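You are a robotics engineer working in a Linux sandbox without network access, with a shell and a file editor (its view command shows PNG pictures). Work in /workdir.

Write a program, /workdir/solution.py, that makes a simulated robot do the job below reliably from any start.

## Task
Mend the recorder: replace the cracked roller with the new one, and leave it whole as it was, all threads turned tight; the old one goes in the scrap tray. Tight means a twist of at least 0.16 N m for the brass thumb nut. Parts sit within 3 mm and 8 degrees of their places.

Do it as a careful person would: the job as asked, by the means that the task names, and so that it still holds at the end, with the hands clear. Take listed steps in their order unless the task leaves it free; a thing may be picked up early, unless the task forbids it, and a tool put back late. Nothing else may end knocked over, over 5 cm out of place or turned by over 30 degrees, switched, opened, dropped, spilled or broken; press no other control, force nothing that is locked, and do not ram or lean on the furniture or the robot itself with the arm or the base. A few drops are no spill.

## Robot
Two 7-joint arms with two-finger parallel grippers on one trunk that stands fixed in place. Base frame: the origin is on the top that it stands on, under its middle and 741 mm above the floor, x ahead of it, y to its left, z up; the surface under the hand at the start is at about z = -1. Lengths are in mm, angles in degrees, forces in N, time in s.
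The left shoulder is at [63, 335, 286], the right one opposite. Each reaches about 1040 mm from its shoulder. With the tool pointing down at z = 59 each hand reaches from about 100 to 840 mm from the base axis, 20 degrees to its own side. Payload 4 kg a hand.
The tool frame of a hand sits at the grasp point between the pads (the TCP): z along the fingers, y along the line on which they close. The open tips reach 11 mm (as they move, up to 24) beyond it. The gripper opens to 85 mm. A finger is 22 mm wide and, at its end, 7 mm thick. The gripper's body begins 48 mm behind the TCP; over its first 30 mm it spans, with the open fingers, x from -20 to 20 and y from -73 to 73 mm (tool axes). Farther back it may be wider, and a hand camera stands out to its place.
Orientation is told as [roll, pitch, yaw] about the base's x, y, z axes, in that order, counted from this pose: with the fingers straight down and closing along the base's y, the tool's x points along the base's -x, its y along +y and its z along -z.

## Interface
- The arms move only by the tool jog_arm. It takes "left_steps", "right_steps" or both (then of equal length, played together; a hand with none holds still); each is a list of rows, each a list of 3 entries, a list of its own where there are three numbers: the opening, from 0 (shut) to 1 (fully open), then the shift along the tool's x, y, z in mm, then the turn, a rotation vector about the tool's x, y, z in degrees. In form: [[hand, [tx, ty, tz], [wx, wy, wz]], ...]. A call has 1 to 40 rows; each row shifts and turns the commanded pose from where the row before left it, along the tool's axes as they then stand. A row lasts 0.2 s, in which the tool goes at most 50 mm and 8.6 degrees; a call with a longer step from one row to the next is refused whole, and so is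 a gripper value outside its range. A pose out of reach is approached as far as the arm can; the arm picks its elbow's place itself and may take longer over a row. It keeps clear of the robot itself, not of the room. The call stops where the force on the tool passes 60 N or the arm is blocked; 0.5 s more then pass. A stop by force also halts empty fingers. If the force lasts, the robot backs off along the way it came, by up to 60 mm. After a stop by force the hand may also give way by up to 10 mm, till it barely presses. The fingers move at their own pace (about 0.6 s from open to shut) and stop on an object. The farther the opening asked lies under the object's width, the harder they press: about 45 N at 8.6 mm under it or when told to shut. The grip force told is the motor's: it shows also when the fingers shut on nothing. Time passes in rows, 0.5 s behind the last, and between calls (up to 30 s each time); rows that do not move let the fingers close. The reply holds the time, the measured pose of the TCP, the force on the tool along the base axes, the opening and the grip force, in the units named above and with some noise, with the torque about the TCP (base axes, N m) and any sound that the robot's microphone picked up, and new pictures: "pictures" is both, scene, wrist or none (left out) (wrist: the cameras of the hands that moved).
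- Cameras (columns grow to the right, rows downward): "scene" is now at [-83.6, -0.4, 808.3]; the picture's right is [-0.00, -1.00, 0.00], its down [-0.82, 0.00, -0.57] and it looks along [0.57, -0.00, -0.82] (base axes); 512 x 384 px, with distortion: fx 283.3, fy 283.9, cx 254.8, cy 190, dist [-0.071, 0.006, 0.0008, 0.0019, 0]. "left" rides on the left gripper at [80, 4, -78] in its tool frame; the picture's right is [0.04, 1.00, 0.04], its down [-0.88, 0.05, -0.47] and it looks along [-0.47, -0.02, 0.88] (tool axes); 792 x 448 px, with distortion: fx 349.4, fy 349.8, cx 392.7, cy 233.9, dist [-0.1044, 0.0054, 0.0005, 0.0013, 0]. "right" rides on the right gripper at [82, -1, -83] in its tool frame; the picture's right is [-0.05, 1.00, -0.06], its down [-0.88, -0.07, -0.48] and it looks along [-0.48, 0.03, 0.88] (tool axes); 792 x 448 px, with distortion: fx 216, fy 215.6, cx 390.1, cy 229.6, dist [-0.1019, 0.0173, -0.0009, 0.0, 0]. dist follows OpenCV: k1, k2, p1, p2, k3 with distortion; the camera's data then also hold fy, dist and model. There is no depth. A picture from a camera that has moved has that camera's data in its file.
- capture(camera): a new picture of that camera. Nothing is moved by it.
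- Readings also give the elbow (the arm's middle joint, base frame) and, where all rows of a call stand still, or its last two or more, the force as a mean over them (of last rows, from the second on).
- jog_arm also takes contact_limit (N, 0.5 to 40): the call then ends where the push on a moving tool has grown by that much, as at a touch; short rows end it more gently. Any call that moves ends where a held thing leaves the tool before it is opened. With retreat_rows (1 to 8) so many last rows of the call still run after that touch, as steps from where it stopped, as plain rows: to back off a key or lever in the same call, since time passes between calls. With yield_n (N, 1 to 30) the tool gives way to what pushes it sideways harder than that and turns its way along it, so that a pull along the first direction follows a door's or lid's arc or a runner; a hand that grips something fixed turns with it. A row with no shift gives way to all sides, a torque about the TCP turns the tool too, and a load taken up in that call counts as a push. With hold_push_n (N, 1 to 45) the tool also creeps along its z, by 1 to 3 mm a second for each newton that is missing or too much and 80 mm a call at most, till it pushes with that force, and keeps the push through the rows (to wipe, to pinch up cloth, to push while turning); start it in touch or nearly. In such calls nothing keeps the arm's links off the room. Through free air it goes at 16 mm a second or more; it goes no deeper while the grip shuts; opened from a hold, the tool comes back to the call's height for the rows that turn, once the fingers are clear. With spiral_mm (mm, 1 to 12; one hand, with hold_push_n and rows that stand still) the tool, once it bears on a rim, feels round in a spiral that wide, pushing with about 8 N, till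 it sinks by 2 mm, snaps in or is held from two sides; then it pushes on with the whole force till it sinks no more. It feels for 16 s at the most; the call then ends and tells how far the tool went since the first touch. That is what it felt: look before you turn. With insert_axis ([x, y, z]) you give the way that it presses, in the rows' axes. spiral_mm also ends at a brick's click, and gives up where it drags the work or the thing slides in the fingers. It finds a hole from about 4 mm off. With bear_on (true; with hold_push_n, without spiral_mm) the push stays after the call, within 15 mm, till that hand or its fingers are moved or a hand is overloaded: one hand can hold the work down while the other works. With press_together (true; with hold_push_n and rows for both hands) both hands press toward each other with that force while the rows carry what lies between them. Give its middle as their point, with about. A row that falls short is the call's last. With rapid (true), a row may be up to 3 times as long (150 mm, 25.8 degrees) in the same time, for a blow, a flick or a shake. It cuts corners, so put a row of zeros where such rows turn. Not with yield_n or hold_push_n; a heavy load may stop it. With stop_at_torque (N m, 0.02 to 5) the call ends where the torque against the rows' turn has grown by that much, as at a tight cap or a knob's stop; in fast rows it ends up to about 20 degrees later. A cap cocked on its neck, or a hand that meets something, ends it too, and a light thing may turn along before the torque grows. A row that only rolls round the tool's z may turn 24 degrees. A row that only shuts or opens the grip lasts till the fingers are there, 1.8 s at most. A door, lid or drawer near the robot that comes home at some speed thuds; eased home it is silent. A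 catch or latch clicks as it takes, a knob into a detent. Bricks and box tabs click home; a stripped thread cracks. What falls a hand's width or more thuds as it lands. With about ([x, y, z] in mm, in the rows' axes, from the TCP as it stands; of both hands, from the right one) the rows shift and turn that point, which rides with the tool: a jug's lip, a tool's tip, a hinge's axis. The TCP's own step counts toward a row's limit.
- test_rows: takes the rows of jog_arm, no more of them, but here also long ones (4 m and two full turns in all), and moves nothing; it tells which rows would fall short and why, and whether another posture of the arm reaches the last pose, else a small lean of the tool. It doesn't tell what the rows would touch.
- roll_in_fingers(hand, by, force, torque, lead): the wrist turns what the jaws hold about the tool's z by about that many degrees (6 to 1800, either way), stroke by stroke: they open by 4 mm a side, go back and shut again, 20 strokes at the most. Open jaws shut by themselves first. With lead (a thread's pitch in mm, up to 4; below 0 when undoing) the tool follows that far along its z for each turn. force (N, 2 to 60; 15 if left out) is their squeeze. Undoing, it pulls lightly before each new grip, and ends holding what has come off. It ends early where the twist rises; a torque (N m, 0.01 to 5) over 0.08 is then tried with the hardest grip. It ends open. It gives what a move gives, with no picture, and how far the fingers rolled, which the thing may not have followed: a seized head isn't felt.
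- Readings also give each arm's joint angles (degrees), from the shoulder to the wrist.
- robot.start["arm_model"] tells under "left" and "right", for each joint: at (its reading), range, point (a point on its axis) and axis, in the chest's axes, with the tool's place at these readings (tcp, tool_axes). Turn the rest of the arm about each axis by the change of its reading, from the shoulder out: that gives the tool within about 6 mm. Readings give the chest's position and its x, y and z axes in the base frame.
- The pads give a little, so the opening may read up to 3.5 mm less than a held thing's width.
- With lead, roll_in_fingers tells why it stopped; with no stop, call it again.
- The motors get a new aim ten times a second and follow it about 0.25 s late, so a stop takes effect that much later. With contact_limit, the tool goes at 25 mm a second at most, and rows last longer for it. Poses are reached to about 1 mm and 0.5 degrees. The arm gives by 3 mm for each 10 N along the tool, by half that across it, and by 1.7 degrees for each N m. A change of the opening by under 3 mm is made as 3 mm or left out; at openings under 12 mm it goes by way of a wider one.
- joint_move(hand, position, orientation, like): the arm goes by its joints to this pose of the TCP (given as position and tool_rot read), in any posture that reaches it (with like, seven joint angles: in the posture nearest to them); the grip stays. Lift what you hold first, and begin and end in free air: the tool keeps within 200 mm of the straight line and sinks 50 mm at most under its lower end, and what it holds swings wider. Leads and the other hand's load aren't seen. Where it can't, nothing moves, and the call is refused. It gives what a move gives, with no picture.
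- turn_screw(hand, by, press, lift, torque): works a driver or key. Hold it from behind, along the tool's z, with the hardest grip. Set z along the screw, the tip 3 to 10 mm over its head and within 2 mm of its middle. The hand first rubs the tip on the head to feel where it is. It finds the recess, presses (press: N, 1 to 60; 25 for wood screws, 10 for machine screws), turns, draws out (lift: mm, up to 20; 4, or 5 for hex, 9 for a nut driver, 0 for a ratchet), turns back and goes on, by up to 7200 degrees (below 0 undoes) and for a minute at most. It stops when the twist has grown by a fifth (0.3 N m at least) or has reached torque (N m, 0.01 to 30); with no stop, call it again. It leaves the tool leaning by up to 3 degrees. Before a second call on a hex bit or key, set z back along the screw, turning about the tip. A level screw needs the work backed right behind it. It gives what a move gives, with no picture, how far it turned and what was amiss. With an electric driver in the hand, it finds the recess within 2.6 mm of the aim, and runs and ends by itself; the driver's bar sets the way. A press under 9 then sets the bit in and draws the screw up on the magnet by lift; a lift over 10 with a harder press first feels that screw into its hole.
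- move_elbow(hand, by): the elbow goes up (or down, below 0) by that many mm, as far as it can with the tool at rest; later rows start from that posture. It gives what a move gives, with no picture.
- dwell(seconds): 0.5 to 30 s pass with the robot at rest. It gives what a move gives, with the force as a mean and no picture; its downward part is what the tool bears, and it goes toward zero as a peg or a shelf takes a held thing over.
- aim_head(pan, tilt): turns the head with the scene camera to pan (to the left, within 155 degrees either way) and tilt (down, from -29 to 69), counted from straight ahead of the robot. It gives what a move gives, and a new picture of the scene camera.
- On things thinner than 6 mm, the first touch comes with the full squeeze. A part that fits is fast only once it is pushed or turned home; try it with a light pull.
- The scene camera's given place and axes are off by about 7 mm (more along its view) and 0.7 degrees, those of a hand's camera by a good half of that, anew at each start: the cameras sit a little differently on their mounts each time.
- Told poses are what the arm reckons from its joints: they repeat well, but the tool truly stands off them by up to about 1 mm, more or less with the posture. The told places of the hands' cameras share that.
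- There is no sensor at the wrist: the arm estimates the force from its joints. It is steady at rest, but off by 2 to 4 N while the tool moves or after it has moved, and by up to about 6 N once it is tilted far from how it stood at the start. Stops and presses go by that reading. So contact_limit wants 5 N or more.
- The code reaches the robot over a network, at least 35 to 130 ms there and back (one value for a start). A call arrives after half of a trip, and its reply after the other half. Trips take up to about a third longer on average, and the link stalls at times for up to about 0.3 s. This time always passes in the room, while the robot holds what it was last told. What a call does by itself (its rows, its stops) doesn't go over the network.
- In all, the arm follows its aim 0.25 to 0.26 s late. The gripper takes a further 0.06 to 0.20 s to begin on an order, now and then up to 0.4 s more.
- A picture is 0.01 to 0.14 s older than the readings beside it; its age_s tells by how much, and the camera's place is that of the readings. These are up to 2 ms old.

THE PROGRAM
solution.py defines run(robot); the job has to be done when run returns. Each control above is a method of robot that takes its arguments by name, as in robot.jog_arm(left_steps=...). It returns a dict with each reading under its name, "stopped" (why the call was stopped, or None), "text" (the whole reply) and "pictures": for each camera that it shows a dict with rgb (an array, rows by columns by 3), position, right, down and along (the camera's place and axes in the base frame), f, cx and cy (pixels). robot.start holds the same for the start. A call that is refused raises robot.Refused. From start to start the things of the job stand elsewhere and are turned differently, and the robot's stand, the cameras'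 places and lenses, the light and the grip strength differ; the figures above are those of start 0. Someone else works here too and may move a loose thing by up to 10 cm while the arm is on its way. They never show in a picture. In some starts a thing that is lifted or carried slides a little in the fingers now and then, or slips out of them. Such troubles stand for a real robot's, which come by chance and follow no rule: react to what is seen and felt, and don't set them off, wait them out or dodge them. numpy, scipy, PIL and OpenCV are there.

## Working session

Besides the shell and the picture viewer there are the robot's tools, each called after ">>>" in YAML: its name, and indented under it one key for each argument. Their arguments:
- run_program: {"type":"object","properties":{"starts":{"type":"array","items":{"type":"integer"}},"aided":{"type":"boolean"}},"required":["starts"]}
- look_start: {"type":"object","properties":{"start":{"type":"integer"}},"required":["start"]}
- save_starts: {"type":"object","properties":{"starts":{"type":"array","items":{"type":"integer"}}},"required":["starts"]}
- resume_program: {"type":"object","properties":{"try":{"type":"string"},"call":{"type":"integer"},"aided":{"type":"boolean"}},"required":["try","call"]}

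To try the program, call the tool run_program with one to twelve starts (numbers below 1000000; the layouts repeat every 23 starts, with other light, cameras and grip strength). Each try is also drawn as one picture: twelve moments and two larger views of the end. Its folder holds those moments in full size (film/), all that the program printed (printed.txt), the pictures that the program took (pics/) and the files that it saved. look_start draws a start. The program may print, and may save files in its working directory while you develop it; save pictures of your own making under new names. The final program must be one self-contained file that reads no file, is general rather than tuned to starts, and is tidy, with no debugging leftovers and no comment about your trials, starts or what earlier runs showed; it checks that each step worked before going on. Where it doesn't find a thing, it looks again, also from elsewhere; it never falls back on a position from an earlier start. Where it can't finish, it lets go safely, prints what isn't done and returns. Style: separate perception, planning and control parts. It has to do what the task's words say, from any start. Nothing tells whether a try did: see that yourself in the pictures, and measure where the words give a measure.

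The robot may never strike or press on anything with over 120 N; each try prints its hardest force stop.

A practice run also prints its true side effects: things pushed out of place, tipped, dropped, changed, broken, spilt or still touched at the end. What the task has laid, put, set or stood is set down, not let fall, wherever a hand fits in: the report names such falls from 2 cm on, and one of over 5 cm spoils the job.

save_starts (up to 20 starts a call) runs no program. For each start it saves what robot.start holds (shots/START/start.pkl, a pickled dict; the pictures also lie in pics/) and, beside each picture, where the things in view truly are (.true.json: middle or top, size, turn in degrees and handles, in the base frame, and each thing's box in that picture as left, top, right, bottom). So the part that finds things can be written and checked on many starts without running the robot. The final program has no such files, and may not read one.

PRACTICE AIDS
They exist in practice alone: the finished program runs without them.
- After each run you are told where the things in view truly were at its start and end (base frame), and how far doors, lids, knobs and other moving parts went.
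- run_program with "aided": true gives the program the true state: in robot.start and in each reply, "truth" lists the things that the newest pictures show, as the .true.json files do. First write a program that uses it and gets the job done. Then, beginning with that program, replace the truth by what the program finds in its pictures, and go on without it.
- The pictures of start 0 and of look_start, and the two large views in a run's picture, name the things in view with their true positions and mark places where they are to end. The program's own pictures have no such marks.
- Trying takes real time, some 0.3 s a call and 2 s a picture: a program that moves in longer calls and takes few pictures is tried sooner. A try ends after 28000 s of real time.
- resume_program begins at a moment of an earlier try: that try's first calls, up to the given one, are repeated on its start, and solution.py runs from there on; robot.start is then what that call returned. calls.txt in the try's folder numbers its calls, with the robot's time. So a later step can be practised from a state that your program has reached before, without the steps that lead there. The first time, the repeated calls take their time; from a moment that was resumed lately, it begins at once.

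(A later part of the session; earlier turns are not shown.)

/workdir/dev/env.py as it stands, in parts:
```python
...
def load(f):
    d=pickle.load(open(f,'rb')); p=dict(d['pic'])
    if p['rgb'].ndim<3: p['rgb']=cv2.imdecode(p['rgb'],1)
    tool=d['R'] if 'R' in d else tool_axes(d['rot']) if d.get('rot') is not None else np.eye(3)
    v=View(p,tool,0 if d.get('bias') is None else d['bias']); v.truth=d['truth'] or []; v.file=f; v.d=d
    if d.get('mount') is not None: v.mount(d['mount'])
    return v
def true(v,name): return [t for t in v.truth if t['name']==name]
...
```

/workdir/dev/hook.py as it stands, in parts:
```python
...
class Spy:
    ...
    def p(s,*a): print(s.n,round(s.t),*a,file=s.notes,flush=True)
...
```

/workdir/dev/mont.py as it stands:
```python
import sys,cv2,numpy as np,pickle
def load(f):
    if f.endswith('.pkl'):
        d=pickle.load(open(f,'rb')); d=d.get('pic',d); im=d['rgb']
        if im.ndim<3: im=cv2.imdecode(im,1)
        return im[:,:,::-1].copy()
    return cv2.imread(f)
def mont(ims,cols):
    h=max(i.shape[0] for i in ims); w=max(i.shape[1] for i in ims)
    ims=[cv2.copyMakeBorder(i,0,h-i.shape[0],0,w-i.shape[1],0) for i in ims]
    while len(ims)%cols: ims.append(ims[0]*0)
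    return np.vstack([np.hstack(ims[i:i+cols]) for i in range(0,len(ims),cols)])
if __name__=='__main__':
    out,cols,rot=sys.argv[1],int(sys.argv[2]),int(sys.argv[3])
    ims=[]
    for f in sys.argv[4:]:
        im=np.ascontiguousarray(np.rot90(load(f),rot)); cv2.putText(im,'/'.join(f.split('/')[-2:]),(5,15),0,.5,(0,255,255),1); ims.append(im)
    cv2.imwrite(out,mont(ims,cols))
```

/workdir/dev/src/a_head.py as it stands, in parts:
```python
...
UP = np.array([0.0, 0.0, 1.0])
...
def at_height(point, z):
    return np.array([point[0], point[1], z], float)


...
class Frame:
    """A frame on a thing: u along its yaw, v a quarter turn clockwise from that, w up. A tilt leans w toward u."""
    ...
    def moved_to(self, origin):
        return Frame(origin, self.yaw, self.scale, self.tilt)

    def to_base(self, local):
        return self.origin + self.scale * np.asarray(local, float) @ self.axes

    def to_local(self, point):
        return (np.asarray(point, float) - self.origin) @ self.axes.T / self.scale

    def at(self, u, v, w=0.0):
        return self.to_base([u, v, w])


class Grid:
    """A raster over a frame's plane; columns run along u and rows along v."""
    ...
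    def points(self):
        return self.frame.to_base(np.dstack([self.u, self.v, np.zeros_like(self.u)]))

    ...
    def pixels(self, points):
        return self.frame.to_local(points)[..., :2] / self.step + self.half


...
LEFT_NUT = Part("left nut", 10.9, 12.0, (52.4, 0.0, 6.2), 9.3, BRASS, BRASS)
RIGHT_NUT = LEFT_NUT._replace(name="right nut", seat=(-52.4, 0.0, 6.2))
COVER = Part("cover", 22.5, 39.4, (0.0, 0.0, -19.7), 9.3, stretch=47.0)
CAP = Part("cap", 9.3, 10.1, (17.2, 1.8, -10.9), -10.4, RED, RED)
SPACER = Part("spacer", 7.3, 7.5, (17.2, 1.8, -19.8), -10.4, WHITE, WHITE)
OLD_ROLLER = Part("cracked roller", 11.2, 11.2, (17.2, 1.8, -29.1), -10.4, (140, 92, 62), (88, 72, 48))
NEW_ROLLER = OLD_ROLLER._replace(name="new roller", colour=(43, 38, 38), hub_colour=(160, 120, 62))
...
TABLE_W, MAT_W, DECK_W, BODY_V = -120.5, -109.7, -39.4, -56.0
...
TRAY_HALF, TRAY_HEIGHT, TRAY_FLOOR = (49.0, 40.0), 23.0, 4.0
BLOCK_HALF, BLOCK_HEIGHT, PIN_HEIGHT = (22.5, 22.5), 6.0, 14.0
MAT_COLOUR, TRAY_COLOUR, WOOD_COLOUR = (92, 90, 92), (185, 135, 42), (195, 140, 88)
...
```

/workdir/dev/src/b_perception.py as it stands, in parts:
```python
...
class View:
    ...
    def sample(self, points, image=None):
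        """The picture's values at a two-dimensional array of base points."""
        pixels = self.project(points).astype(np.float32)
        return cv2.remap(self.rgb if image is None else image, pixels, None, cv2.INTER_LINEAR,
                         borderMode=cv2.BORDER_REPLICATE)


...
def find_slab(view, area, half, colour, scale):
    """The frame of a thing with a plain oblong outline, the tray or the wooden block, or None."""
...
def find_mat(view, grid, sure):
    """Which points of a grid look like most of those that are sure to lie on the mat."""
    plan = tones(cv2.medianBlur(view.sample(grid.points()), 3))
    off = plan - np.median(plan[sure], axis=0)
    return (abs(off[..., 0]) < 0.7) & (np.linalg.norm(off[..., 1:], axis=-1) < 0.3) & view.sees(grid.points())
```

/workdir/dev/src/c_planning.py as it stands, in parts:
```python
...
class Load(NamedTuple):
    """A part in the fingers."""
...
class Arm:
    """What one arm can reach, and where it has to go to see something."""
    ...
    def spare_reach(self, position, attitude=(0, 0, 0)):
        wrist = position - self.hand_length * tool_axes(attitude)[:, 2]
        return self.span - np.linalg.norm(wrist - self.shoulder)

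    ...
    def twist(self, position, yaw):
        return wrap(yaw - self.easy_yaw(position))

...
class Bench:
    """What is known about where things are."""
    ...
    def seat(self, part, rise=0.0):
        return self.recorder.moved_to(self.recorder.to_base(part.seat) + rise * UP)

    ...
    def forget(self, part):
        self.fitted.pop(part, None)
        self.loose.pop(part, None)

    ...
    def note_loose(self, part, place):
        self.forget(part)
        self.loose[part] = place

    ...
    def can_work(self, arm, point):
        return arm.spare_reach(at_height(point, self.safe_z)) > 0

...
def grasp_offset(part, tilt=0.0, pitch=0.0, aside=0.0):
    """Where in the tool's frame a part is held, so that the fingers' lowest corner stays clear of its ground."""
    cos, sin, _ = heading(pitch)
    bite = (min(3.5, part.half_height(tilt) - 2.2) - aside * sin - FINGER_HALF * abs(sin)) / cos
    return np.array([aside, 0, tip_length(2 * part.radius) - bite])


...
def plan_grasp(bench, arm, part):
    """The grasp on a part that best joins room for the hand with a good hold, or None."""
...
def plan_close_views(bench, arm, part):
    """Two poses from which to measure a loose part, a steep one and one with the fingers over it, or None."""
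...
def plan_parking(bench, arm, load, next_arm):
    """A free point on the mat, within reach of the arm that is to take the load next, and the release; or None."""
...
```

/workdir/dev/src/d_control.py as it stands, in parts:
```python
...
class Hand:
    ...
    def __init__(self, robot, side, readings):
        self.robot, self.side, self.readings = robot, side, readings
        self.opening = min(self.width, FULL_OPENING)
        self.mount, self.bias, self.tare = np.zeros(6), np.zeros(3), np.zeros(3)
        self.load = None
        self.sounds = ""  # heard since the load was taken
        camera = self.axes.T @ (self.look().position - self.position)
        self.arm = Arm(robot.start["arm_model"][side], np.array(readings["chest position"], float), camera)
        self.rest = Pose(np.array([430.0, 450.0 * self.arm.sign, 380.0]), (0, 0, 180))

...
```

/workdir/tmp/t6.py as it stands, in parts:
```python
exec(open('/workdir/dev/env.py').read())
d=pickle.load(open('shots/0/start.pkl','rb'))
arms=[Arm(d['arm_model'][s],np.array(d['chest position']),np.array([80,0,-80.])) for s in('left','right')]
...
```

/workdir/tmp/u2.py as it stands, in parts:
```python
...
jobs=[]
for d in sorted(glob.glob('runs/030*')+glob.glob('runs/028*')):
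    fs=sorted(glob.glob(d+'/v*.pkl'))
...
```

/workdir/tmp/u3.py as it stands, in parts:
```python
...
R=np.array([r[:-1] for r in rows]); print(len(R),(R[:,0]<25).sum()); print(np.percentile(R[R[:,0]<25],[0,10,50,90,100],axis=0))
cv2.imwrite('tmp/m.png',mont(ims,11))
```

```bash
            top = eye + (top - eye) * (bench.mat_z + bench.scale * part.height - eye[2]) / (top[2] - eye[2])
            bench.note_loose(part, Frame(at_height(top, bench.standing_z(part)), place.yaw, bench.scale))

    # Handling parts

    def take_hold(self, hand, part):
        """Comes down over a part and shuts on it."""
        bench = self.bench
        grasp = plan_grasp(bench, hand.arm, part)
        if grasp is None:
            raise Setback("the fingers cannot get at it")
        hand.grip(bench.opening(part))
        above = grasp.raised(part.half_height(bench.place(part).tilt) + 10)
        self.travel(hand, above.raised(12))
        hand.settle(*above)
        blocked = hand.feel_to(grasp.position[2], 3) and hand.z > grasp.position[2] + 2.5
        if not blocked:
            hand.settle(*grasp)
        if blocked or not hand.seize(part, bench.place(part)):
            DEV.p('pick failed', blocked, hand.width, hand.position - grasp.position)  #DEV
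            self.let_go(hand, part)
            raise Setback("the fingers did not get hold of it")
        DEV.held('picked', hand)  #DEV

    def lift(self, hand):
        """Lifts the load gently; tells whether it came."""
        if hand.feel_to(hand.z + hand.load.part.lift, 1.5 if hand.load.part in (*NUTS, CAP) else 4):
            return False
        self.bench.forget(hand.load.part)
        return True

    def let_go(self, hand, part):
        hand.load = None
        hand.grip(self.bench.opening(part))
        hand.shift((part.height / 2 + 18) * UP, 8)

    def pick_up(self, hand, part):
        """Takes a part from where it is; tells whether it sits squarely in the fingers."""
        if part in self.bench.loose:
            self.inspect(hand, part)
        stood = part in self.bench.fitted or self.bench.stands_on_mat(part)
        self.take_hold(hand, part)
        if not self.lift(hand):
            raise Setback("it sticks")
        return stood and abs(hand.load.lean) < 2 and np.linalg.norm(hand.load.offset - grasp_offset(part)) < 2.5

    def set_down(self, hand, ground, pose):
        """Stands the load on a point of the ground, by touch."""
        bench, part, z = self.bench, hand.load.part, pose.position[2]
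        self.travel(hand, pose.raised(32))
        touched = hand.feel_to(z + 6, 5) or hand.feel_to(z - 15)
        DEV.p('set down', part.name, bench.recorder.to_local(ground)[:2], np.round(pose.attitude), touched, hand.position - pose.position)  #DEV
        if not touched or hand.z > z + 4 + part.height / 5:
            bench.bare[np.linalg.norm(bench.mat.points() - ground, axis=-1) < 20] = False
            raise Setback("the ground is not where it should be")
        bench.note_loose(part, bench.recorder.moved_to(ground + bench.scale * part.height / 2 * UP))
        self.let_go(hand, part)

    def park(self, hand, next_hand=None):
        """Sets the load down on a free place of the mat."""
        plan = plan_parking(self.bench, hand.arm, hand.load, (next_hand or self.left).arm)
        if plan is None:
            raise Trouble(f"there is no free place for the {hand.load.part.name}")
        self.set_down(hand, *plan)

    def fetch(self, part, goal):
        """Gets a part squarely into a hand that reaches the goal, and gives that hand."""
        for _ in range(5):
            spot = self.bench.place(part).origin
            hand = self.hand_for(spot, goal)
            if self.pick_up(hand, part) and self.bench.can_work(hand.arm, goal):
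                return hand
            self.park(hand, hand if self.bench.can_work(hand.arm, goal) else self.other(hand))
        raise Setback("it cannot be set upright")

    def free_hands(self):
        """Sets down what the hands hold and takes them out of the way."""
        for hand in self.hands:
            if hand.load and self.lift(hand):
                self.park(hand)
            elif hand.load:
                self.let_go(hand, hand.load.part)
        for hand in self.hands:
            hand.withdraw()


# ======================================================================================================================
# The job
# ======================================================================================================================

class Repair(Worker):
    """The steps of the repair. Each checks its result, and can begin again from wherever its part has got to."""

    def find_supplies(self):
        self.find_tray()
        place = self.search(NEW_ROLLER, self.round_of_table())
        if place is None:
            raise Trouble("the new roller is nowhere to be seen")
        self.bench.note_loose(NEW_ROLLER, place)

    def take_off(self, part):
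        """Gets a part that nothing holds off the recorder."""
        if self.bench.place(part).origin[2] > self.bench.level(DECK_W) - 25:
            self.pick_up(self.left, part)
            self.park(self.left)

    def turn_nut(self, nut, angle, squeeze, **options):
        """Takes a new hold on a nut, with the wrist wound up for a full stroke, and turns it."""
        bench, hand = self.bench, self.left
        position = plan_grasp(bench, hand.arm, nut).position
        hand.grip(bench.opening(nut))
        hand.roll(-hand.turn_to(position, (0, 0, hand.arm.easy_yaw(position) + np.sign(angle) * STROKE / 2))[2])
        hand.settle(position, (0, 0, hand.attitude[2]))
        if not hand.seize(nut, bench.place(nut), squeeze):
            self.let_go(hand, nut)
            raise Setback("it is not on its stud")
        hand.roll(angle, **options)
        bench.note_fitted(nut, float(np.clip(bench.fitted[nut] - THREAD_PITCH * angle / 360, 0, THREAD_LENGTH)))

    def unscrew(self, nut):
        if nut not in self.bench.fitted:
            return self.take_off(nut)
        self.take_hold(self.left, nut)
        for count in range(20):
            self.turn_nut(nut, -STROKE, FIRM if 0 < count < 10 else HARD)
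            if self.bench.fitted[nut] == THREAD_LENGTH and self.lift(self.left):
                DEV.p('off after', count + 1)  #DEV
                return self.park(self.left)
        raise Setback("it does not come off")

    @contextmanager
    def holding_down(self, hand):
        """Keeps the recorder down with this hand's fingertips on the deck, beside the spindle."""
        recorder, side = self.bench.recorder, hand.arm.sign
        outward = side * heading(recorder.yaw)
        hold = Pose.bringing(tip_length(0) * UP, recorder.at(CAP.seat[0] + 32 * side, 29, DECK_W),
                             (25 * side, 0, recorder.yaw + 90))
        hand.grip(0)
        hand.repose(hold.position + 130 * UP + 100 * outward, hold.attitude)
        relief = np.zeros(3)
        try:
            hand.move(*hold.raised(65))
            hand.move(*hold.raised(20), step=10)
            hand.zero_force()
            if not hand.feel_to(hold.position[2] - 8):
                raise Setback("the deck is not to be felt")
            relief = hand.bear(33)
            yield
        finally:
            hand.shift(relief, 8)
            hand.rise_to(self.bench.safe_z)
            hand.shift(60 * UP + 100 * outward)
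            hand.withdraw()

    def pull_off(self, cap):
        """Pulls the cap off with the arm slanted, for strength, while the other hand holds the recorder down."""
        bench = self.bench
        if cap not in bench.fitted:
            return self.take_off(cap)
        hand = max(self.hands, key=lambda each: each.arm.spare_reach(bench.seat(cap).at(8, 0)))
        attitude = (0, 42, bench.recorder.yaw + 90 - 90 * hand.arm.sign)
        grasp = Pose.bringing([-4.3, 0, 19.8], bench.place(cap).origin, attitude)
        self.other(hand).withdraw()
        hand.grip(bench.opening(cap))
        hand.rise_to(bench.safe_z + 60)
        hand.repose(*grasp.raised(130), elbow_out=True)
        hand.move(*grasp.raised(45))
        hand.set_elbow(500)
        hand.settle(*grasp.raised(35))
        if hand.feel_to(grasp.position[2], 4):
            raise Setback("something is in the way")
        hand.settle(*grasp)
        with self.holding_down(self.other(hand)):
            hand.zero_force()
            if hand.seize(cap, bench.place(cap), HARD):
                relief = hand.bear(-52)
                DEV.p('pull', hand.side, relief, hand.z - grasp.position[2])  #DEV
                if "pop" not in hand.sounds and hand.z < grasp.position[2] + 5:
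                    hand.shift(relief, 8)
                    hand.load = None
        if not hand.load:
            self.let_go(hand, cap)
            raise Setback("it does not come off")
        bench.forget(cap)
        DEV.held('pulled', hand)  #DEV
        hand.rise_to(bench.safe_z + 20)
        hand.set_elbow(700)
        self.park(hand, hand if bench.can_work(hand.arm, grasp.position) else self.other(hand))
        hand.withdraw()

    def scrap(self, roller):
        bench = self.bench
        self.find_tray()
        floor = at_height(bench.tray.origin, bench.mat_z + TRAY_FLOOR)
        hand = self.fetch(roller, floor)
        pose = plan_release(bench, hand.arm, hand.load, floor)
        if pose is None:
            raise Setback("there is no room for the hand at the tray")
        self.set_down(hand, floor, pose)
        place = self.detect(self.find_tray(), roller, floor, 60, floor[2] + np.array([0, 6, 12]))
        DEV.found('in tray', roller, place, floor)  #DEV
        if np.any(abs(bench.tray.to_local((place or bench.place(roller)).origin)[:2]) > TRAY_HALF):
            raise Setback("it is not in the tray")

    def put_on(self, part, rise=0.0):
        """Slides a part down its post till it rests so far above its seat; gives the hand, which still holds it."""
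        bench = self.bench
        hand = self.fetch(part, bench.seat(part).origin)
        home = Pose.bringing(hand.load.offset, bench.seat(part, rise).origin, seat_attitude(bench, part))
        z = home.position[2]
        self.travel(hand, home.raised(part.lift - rise + 6))
        hand.settle(*home.raised(part.lift - rise))
        DEV.held('over the post', hand)  #DEV
        bench.note_fitted(part, rise)
        touched = hand.feel_to(z - 12)
        DEV.p('put on', part.name, touched, hand.position - home.position)  #DEV
        if hand.z > z + max(2.2, part.height / 5):
            hand.jog([hand.row()] * 5, hold_push_n=6, spiral_mm=3)
            touched = hand.feel_to(z - 12)
            DEV.p('spiral', part.name, touched, hand.position - home.position)  #DEV
        if not touched or hand.z > z + 1 + part.height / 4:
            raise Setback("it does not go on")
        return hand

    def leave_seated(self, hand, part):
        self.let_go(hand, part)
        self.check_recorder()
        rise = self.feel_rise(part)
        if rise is None or rise > 2:
            raise Setback("it is not down in its seat")
        self.bench.note_fitted(part, 0.0)

    def fit(self, part):
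        self.leave_seated(self.put_on(part), part)

    def press_on(self, cap):
        hand = self.put_on(cap, 1.0)
        if "snap" not in hand.sounds:
            hand.grip(hand.width - HARD)
            hand.zero_force()
            hand.shift(hand.bear(52), 8)
        if "snap" not in hand.sounds and self.lift(hand):
            raise Setback("it does not click on")
        self.leave_seated(hand, cap)

    def start_thread(self, nut):
        hand = self.put_on(nut, THREAD_LENGTH)
        if hand is not self.left:
            self.let_go(hand, nut)
            self.take_hold(self.left, nut)
        for _ in range(2):
            self.turn_nut(nut, STROKE, FIRM, step=12, hold_push_n=5)
        if self.lift(self.left):
            raise Setback("its thread does not catch")
        self.let_go(self.left, nut)

    def screw_on(self, nut):
        """Runs a nut down till the pads slip round it, and grips harder till they do so at a high enough torque."""
        bench, hand = self.bench, self.left
        if bench.fitted.get(nut, THREAD_LENGTH) > THREAD_LENGTH - 1:
            self.start_thread(nut)
            hand.withdraw()
            self.check_recorder()
        self.take_hold(hand, nut)
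        while bench.fitted[nut] > 0.5:
            self.turn_nut(nut, STROKE, LIGHT)
        squeeze, trial = LIGHT, 28
        for count in range(10):
            self.turn_nut(nut, STROKE - 2 * trial, squeeze)
            torque = hand.mean_torque(trial)
            hand.grip(bench.opening(nut))
            torque -= hand.mean_torque(trial)  # what the open hand reads is the arm's own error
            DEV.p('twist', count, squeeze, round(torque, 3))  #DEV
            if torque > (1.25 if squeeze == HARD else 1.7) * TIGHT:
                return self.leave_seated(hand, nut)
            if torque > TIGHT / 2 or count > 2:
                squeeze = min(2 * squeeze, HARD)
        raise Setback("it does not get tight")

    def persist(self, step, *parts):
        """Does a step; after a setback it finds out how things stand and begins that step again."""
        for attempt in range(8):
            try:
                if attempt:
                    self.free_hands()
                for part in parts:
                    self.check_recorder()
                    if attempt:
                        self.locate(part)
                return step(*parts)
            except Slip as slip:
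                setback = slip
                self.bench.note_loose(*parts, self.bench.recorder.moved_to(at_height(slip.position, self.bench.mat_z)))
            except (Setback, self.robot.Refused) as error:
                setback = error
            DEV.setback(setback)  #DEV
        raise Trouble(setback)

    def give_up(self):
        """Leaves the hands empty and clear, whatever has happened."""
        with suppress(Trouble, self.robot.Refused):
            self.free_hands()
        for hand in self.hands:
            with suppress(Trouble, self.robot.Refused):
                if hand.load:
                    hand.feel_to(self.bench.level(TABLE_W), 4)
                    self.let_go(hand, hand.load.part)
                hand.withdraw()

    def mend(self):
        steps = [(self.get_bearings,), (self.find_supplies,), *((self.unscrew, nut) for nut in NUTS),
                 (self.take_off, COVER), (self.pull_off, CAP), (self.take_off, SPACER), (self.scrap, OLD_ROLLER),
                 (self.fit, NEW_ROLLER), (self.fit, SPACER), (self.press_on, CAP), (self.fit, COVER),
                 *((self.screw_on, nut) for nut in NUTS), (self.free_hands,)]
        steps = DEV.resume(self, steps)  #DEV
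        try:
            while steps:
                DEV.mark(self, steps)  #DEV
                self.persist(*steps[0])
                steps.pop(0)
        except Trouble as trouble:
            names = [" the ".join([step.__name__.replace("_", " "), *(part.name for part in parts)])
                     for step, *parts in steps]
            print(f"Could not {names[0]}: {trouble}. Not done: {', '.join(names)}.")
            DEV.post_mortem()  #DEV
            self.give_up()
        else:
            print("The new roller is in, the recorder is whole again and the cracked roller is in the scrap tray.")


def run(robot):
    robot = DEV.attach(robot)  #DEV
    Repair(robot).mend()
EOF
python - <<'EOF'
p='/workdir/dev/hook.py'; s=open(p).read()
a=s.index("    def say(s,"); b=s.index("    def __getattr__")
s=s[:a]+'''    def frame(s,what,F,*a):
        t=s.true(COVER,F.origin)
        s.p(what,F.origin,round(F.yaw,2),round(F.scale,3),t and (s.top(t),t['yaw']),*a)
    def follow(s,found,guess):
        if not found or level_distance(found.origin,guess.origin)>0.5 or abs(found.yaw-guess.yaw)>.3: s.p('follow',found and (found.origin-guess.origin,round(found.yaw-guess.yaw,2)))
    def slabs(s,b):
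        t=[t for t in s.truth or [] if t['name']=='scrap tray']
        now=(b.tray and b.tray.origin[:2],b.block and b.block.origin[:2]); old=s.seen.get('slabs',(None,None)); s.seen['slabs']=now
        if any((x is None)!=(y is None) or x is not None and level_distance(x,y)>4 for x,y in zip(now,old)): s.p('slabs',b.tray and (b.tray.origin[:2],b.tray.yaw),t and (t[0]['centre'],t[0]['yaw']),b.block and b.recorder.to_local(b.block.origin)[:2])
    def found(s,what,part,place,near):
        t=s.true(part,place.origin if place else near); b=s.repair.bench
        s.p(what,part.name,place and (b.recorder.to_local(place.origin).round(),round(place.tilt)),t and ('true',place.origin-t['centre'] if place else b.recorder.to_local(t['centre']).round(),t['tilt']),
            *(() if part is COVER else (len(DEBUG['tried']),)))
        if part is not COVER and not place and what!='search':
            for x in DEBUG['tried'][:1]: s.p('   ',round(x[0],2),x[2].origin,round(x[2].tilt),*x[3])
    def snap(s,h):
        if s.truth: h.look()
    def held(s,what,h):
        s.snap(h); part=h.load.part; t=s.true(part,h.position)
        s.p(what,part.name,h.side[0],'w',h.width,h.load.offset,round(h.load.lean),t and (h.axes.T@(np.array(t['centre'])-h.position)-h.load.offset,t['tilt']))
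    def felt(s,part,touched,rise,b):
        t=s.true(part,b.seat(part).origin); s.p('felt',part.name,touched,round(rise,1),t and (t['centre']-b.seat(part).origin,t['tilt']))
    def setback(s,e): s.p('SETBACK',repr(e),'>'.join(x.name for x in traceback.extract_tb(e.__traceback__)))
    def mark(s,rep,steps):
        s.p('==',15-len(steps),steps[0][0].__name__,*[p.name for p in steps[0][1:]])
        if rep.bench: pickle.dump(dict(s.freeze(rep),left=len(steps),deck=(rep.first_deck[0].__dict__,s.fr(rep.first_deck[1])),readings={k:v for k,v in s.last.items() if k!='pictures'},arms=[h.arm.camera for h in rep.hands],openings=[h.opening for h in rep.hands]),open(f'state{s.n:04d}.pkl','wb'))
    def fr(s,F): return F and (F.origin.tolist(),F.yaw,F.scale,F.tilt)
    def freeze(s,rep):
        b=rep.bench; fr=s.fr
        return dict(recorder=fr(b.recorder),fitted={p.name:r for p,r in b.fitted.items()},loose={p.name:fr(F) for p,F in b.loose.items()},tray=fr(b.tray),block=fr(b.block),bare=b.bare,mat=fr(b.mat.frame),hands=[(h.mount,h.bias) for h in rep.hands])
    def resume(s,rep,steps):
        s.repair=rep
        if RESUME:
            d=RESUME; rep.bench=thaw(d); v=View.__new__(View); v.__dict__=d['deck'][0]; rep.first_deck=v,Frame(*d['deck'][1])
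            for h,(m,b),c,o in zip(rep.hands,d['hands'],d['arms'],d['openings']): h.mount,h.bias,h.arm.camera,h.opening=m,b,c,o
            steps=steps[-d['left']:]
        return EDIT(rep,steps)
    def post_mortem(s):
        s.p('FAILED',[x.name for x in traceback.extract_tb(__import__('sys').exc_info()[2])])
        for h in s.repair.hands: h.look()
        s.capture(camera='scene')
'''+s[b:]
s=s.replace("DEBUG={}\n",'''DEBUG={}; RESUME=None
def EDIT(rep,steps): return steps
def thaw(d):
    P={p.name:p for p in (*NUTS,COVER,CAP,SPACER,OLD_ROLLER,NEW_ROLLER)}; fr=lambda x:x and Frame(*x)
    b=Bench(fr(d['recorder'])); b.fitted={P[n]:(d['fitted'][n] if isinstance(d['fitted'],dict) else 0.) for n in d['fitted']}; b.loose={P[n]:fr(x) for n,x in d['loose'].items() if n in P}; b.tray=fr(d['tray']); b.block=fr(d['block']); b.bare=d.get('bare',b.bare); b.mat.frame=fr(d['mat'])
    return b
''')
s=s.replace("s.last=dict(robot.start); s.repair=None; s.seen={}\n","s.repair=None; s.seen={}\n        if RESUME: s.start={**RESUME['readings'],**s.start}; s.n=RESUME['n']\n        s.last=dict(s.start)\n")
s=s.replace("'mend','shift',","'mend','shift','persist','<listcomp>',")
open(p,'w').write(s)
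p='/workdir/dev/build.py'; s=open(p).read()
s=s.replace("else: s+=open('/workdir/dev/hook.py').read()\n",'''else:
    s+=open('/workdir/dev/hook.py').read()
    for a in sys.argv[1:]:
        if a.endswith('.pkl'):
            import pickle,base64,zlib
            d=pickle.load(open(a,'rb')); d['n']=int(a[-8:-4]); d['deck'][0]['rgb']=d['deck'][0]['rgb'].astype('uint8'); d['readings'].pop('truth',None)
            s+=f"import base64,zlib\\nRESUME=pickle.loads(zlib.decompress(base64.b64decode({base64.b64encode(zlib.compress(pickle.dumps(d)))!r})))\\nRESUME['deck'][0]['rgb']=RESUME['deck'][0]['rgb'].astype('float32')\\n"
        else: s+=open(a).read()
''')
open(p,'w').write(s)
p='/workdir/dev/env.py'; s=open(p).read()
s=s.replace("from mont import mont\n","from mont import mont\nexec(open('/workdir/dev/hook.py').read())\n")
open(p,'w').write(s)
EOF
python dev/build.py; ls shots | head -50 | tr '\n' ' '
```

```text
1582 lines
0 1 10 1000 1023 11 12 13 14 15 16 17 18 19 2 20 21 22 23 24 3 31 4 41 45 46 47 5 6 7 8 9 
```

```bash
cd /workdir && cat > tmp/w1.py <<'EOF'
exec(open('/workdir/dev/env.py').read())
from multiprocessing import Pool
S=pickle.load(open('shots/0/start.pkl','rb'))
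arms=[Arm(S['arm_model'][s],np.array(S['chest position']),np.array([81,0,-80.])) for s in ('left','right')]
def work(d):
    t0=time.time()
    fs=[f for f in sorted(glob.glob(d+'/v00*.pkl')) if 'survey' in pickle.load(open(f,'rb'))['where']][:2]
    vs=[load(f) for f in fs]; b=Bench(Frame(*vs[0].d['state']['recorder'])); im=0
    for v,side in zip(vs,(1,-1)):
        point=b.recorder.at(240*side,-40,MAT_W)
        b.tray=find_slab(v,Grid(Frame(point+15*UP),170,170,2),TRAY_HALF,TRAY_COLOUR,1) or b.tray
        b.block=find_slab(v,Grid(Frame(point+6*UP),130,130,1.5),BLOCK_HALF,WOOD_COLOUR,b.scale) or b.block
        sure=(abs(b.mat.u-190*side)<40)&(abs(b.mat.v)<60)
        b.bare|=find_mat(v,b.mat,sure)&(side*b.mat.u>130)
        G=Grid(b.mat.frame,360,125,2); im=im+v.sample(G.points())*(side*G.u>0)[...,None]
    im=np.ascontiguousarray(im[:,:,::-1].astype(np.uint8))
    m=cv2.resize(b.bare.astype(np.uint8),im.shape[1::-1],interpolation=0); cv2.drawContours(im,cv2.findContours(m,cv2.RETR_LIST,1)[0],-1,(0,255,0),1)
    def box(F,half,col): cv2.polylines(im,[G.pixels(F.to_base([[a*half[0],c*half[1],0] for a,c in((1,1),(1,-1),(-1,-1),(-1,1))])).round().astype(np.int32)],True,col,1)
    if b.tray: box(b.tray,TRAY_HALF,(255,0,0))
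    if b.block: box(b.block,BLOCK_HALF,(255,0,0))
    t=true(vs[1],'new roller') or true(vs[0],'new roller'); out=[d[5:]]
    if t:
        b.loose[NEW_ROLLER]=Frame(t[0]['centre'],0,b.scale)
        for a in arms:
            g=b.can_work(a,np.array(t[0]['centre'])) and plan_grasp(b,a,NEW_ROLLER); c=g and plan_close_views(b,a,NEW_ROLLER)
            out.append(f"g{g and np.round(g.attitude[1:])}{c and (round(c[0].attitude[2]),round(c[0].position[2]-b.mat_z))}")
    hp=max(arms,key=lambda a:a.spare_reach(b.seat(CAP).at(8,0)))
    for part,arm,nxt,off,lean in [(LEFT_NUT,arms[0],arms[0],None,0),(RIGHT_NUT,arms[0],arms[0],None,0),(COVER,arms[0],arms[0],None,0),(CAP,hp,hp,np.array([-4.3,0,19.8]),-42),(SPACER,arms[0],arms[0],None,0),(OLD_ROLLER,arms[0],arms[1],None,0),(NEW_ROLLER,arms[1],arms[0],None,0)]:
        b.forget(part); L=Load(part,0,grasp_offset(part) if off is None else off,lean); r=plan_parking(b,arm,L,nxt)
        if not r: out.append(part.name+' NONE'); continue
        b.note_loose(part,b.recorder.moved_to(r[0]+part.height/2*UP)); box(b.loose[part],(part.radius+part.stretch,part.radius),(0,0,255) if part is CAP else (0,255,255))
        out.append(f"{part.name[:3]}{b.recorder.to_local(r[0])[:2].round().astype(int)}{round(arm.twist(r[0],r[1].attitude[2]))}")
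        if part is OLD_ROLLER: b.forget(part)
    out.append('rn%d'%arms[0].spare_reach(at_height(b.seat(RIGHT_NUT).origin,b.safe_z)))
    if b.tray: out.append(str([round(a.spare_reach(at_height(b.tray.origin,b.safe_z))) for a in arms]))
    cv2.putText(im,d[5:],(130,12),0,.4,(0,0,255),1)
    return im,' '.join(out)+f' {time.time()-t0:.0f}s'
with Pool(2) as p: R=p.map(work,sorted(glob.glob('runs/030*')+glob.glob('runs/031*')))
print('\n'.join(r[1] for r in R)); cv2.imwrite('tmp/m.png',mont([r[0] for r in R],4))
EOF
OMP_NUM_THREADS=1 OPENBLAS_NUM_THREADS=1 python tmp/w1.py | sed 's/  */ /g'
```

```text
030_start0 g[ 0. 96.](216, 147) g[-12. 108.](168, 112) lef[201 -54]90 rig[ 201 -102]90 cov[225 18]-69 cap[241 -78]-57 spa[269 -46]30 cra[ 281 -102]0 new[ 172 -130]45 rn28 [-65, 255] 3s
030_start1 g[ 0. 180.](200, 111) g[ 0. 180.](300, 111) lef[200 -54]60 rig[ 200 -102]75 cov[224 22]-101 cap[240 -78]-102 spa[240 -34]0 cra[-180 -54]-60 new[-200 -70]15 rn154 [19, 187] 3s
030_start10 gFalseFalse g[ 0. 156.](156, 76) lef[200 -54]90 rig[227 -93]0 cov[220 21]-82 cap[180 -97]-117 spa[247 -50]45 cra[ 212 -132]60 new[ 200 -132]60 rn43 [22, 289] 2s
030_start11 gFalseFalse g[ 0. 84.](84, 112) lef[201 -53]90 rig[189 -99]90 cov[220 20]-79 cap[-177 -96]72 spa[239 -76]-15 cra[ 231 -123]-15 new[ 227 -130]30 rn36 [-41, 295] 3s
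030_start13 gFalseFalse g[ 0. 192.](192, 76) lef[198 -54]90 rig[247 -54]-45 cov[223 19]-81 cap[211 -99]-27 spa[255 -99]-45 cra[ 190 -135]90 new[-198 -58]-90 rn104 2s
030_start15 gFalseFalse g[ 0. 204.](264, 77) lef[198 -53]90 rig[245 -65]-30 cov[222 21]-80 cap[ 198 -100]-27 spa[ 241 -112]-30 cra[ 214 -131]30 new[ 171 -131]30 rn84 [21, 281] 2s
030_start16 gFalseFalse g[ 0. 96.](96, 80) lef[200 -56]90 rig[245 -72]-15 cov[219 19]-77 cap[-177 -34]42 spa[ 200 -102]75 cra[ 242 -121]-15 new[-185 -124]-90 rn43 [-52, 292] 2s
030_start19 gFalseFalse g[ 0. 204.](204, 76) lef[200 -53]60 rig[227 -93]-15 cov[223 21]-105 cap[180 -97]-132 spa[247 -50]15 cra[-180 -53]-60 new[-200 -53]15 rn126 [-6, 167] 2s
030_start21 gFalseFalse g[ 0. 168.](168, 112) lef[199 -57]90 rig[241 -80]0 cov[222 20]-68 cap[-271 -41]132 spa[ 199 -103]90 cra[271 -41]15 new[-176 -99]-90 rn42 [-56, 299] 2s
030_start3 gFalseFalse g[ 0. 192.](192, 82) lef[199 -54]90 rig[ 199 -102]90 cov[223 22]-70 cap[239 -78]-57 spa[239 -34]30 cra[-180 -54]-30 new[-188 -58]-90 rn67 [8, 248] 2s
030_start6 gFalseFalse g[ 0. 180.](240, 111) lef[199 -54]75 rig[ 199 -102]90 cov[223 22]-85 cap[-199 -54]42 spa[239 -74]90 cra[ 243 -126]-15 new[-223 -94]0 rn45 [-116, 229] 2s
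030_start7 gFalseFalse g[ 0. 156.](156, 77) lef[200 -53]75 rig[223 -95]-30 cov[220 20]-84 cap[177 -95]-42 spa[247 -53]45 cra[-181 -53]-45 new[-189 -84]-90 rn135 [88, 241] 2s
031_start25 gFalseFalse g[ 0. 192.](192, 83) lef[200 -57]90 rig[242 -80]-15 cov[219 20]-77 cap[ 196 -103]-12 spa[269 -45]15 cra[ 235 -122]-15 new[-215 -84]-15 rn84 [69, 295] 2s
031_start27 gFalseFalse g[ 0. 252.](252, 77) lef[200 -57]90 rig[242 -80]0 cov[219 20]-74 cap[-196 -53]42 spa[ 200 -103]90 cra[ 238 -130]0 new[ 238 -130]-60 rn-4 [-87, 309] 2s
031_start28 g[ 0. 84.](44, 112) g[ 0. 84.](84, 147) lef[200 -54]75 rig[ 200 -102]90 cov[224 18]-84 cap[240 -78]-87 spa[268 -46]15 cra[ 228 -134]0 new[-216 -54]-30 rn63 [53, 305] 3s
031_start31 gFalseFalse g[ 0. 180.](220, 111) lef[199 -54]75 rig[247 -54]-45 cov[223 19]-85 cap[211 -99]-42 spa[256 -99]-45 cra[ 183 -135]90 new[-300 -135]45 rn68 [41, 273] 2s
031_start32 gFalseFalse g[ 0. 192.](192, 77) lef[199 -54]90 rig[247 -54]-45 cov[223 19]-81 cap[211 -99]-42 spa[256 -99]-45 cra[ 187 -135]90 new[-191 -62]-90 rn69 2s
031_start35 gFalseFalse g[ 0. 192.](192, 77) lef[202 -57]75 rig[ 187 -102]90 cov[221 19]-86 cap[247 -49]-57 spa[232 -91]-15 cra[ 209 -129]-30 new[ 209 -129]60 rn50 [26, 277] 5s
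031_start37 g[ 0. 120.](180, 114) g[ 0. 120.](180, 114) lef[199 -54]-30 rig[235 -86]0 cov[223 22]-66 cap[183 -98]-87 spa[243 -42]15 cra[ 274 -114]0 new[-183 -121]-90 rn98 [-47, 204] 3s
031_start40 gFalseFalse g[ 0. 120.](120, 112) lef[201 -54]90 rig[ 193 -101]90 cov[221 21]-72 cap[-268 -85]117 spa[237 -81]-45 cra[ 233 -129]0 new[ 233 -129]-75 rn16 [-5, 311] 2s
031_start41 g[ 0. 180.](240, 111) gFalseFalse lef[201 -53]60 rig[ 189 -100]90 cov[220 20]-99 cap[236 -84]-72 spa[243 -42]15 cra[-182 -53]-60 new[-201 -76]-90 rn91 [29, 197] 2s
031_start43 gFalseFalse g[ 0. 168.](168, 112) lef[201 -53]90 rig[ 190 -100]90 cov[221 20]-82 cap[-178 -45]42 spa[236 -80]-15 cra[ 232 -127]0 new[-194 -123]-90 rn34 [-53, 319] 2s
031_start45 gFalseFalse g[ 0. 168.](248, 111) lef[201 -57]75 rig[ 186 -102]90 cov[220 16]-89 cap[-179 -26]102 spa[239 -79]-30 cra[ 217 -129]-15 new[ 217 -129]45 rn28 [6, 315] 3s
031_start46 g[ 0. 96.](216, 147) g[-12. 108.](108, 147) lef[201 -54]90 rig[ 201 -102]90 cov[221 18]-68 cap[241 -78]-57 spa[269 -46]30 cra[ 281 -102]0 new[ 277 -110]45 rn29 [-66, 255] 3s
```

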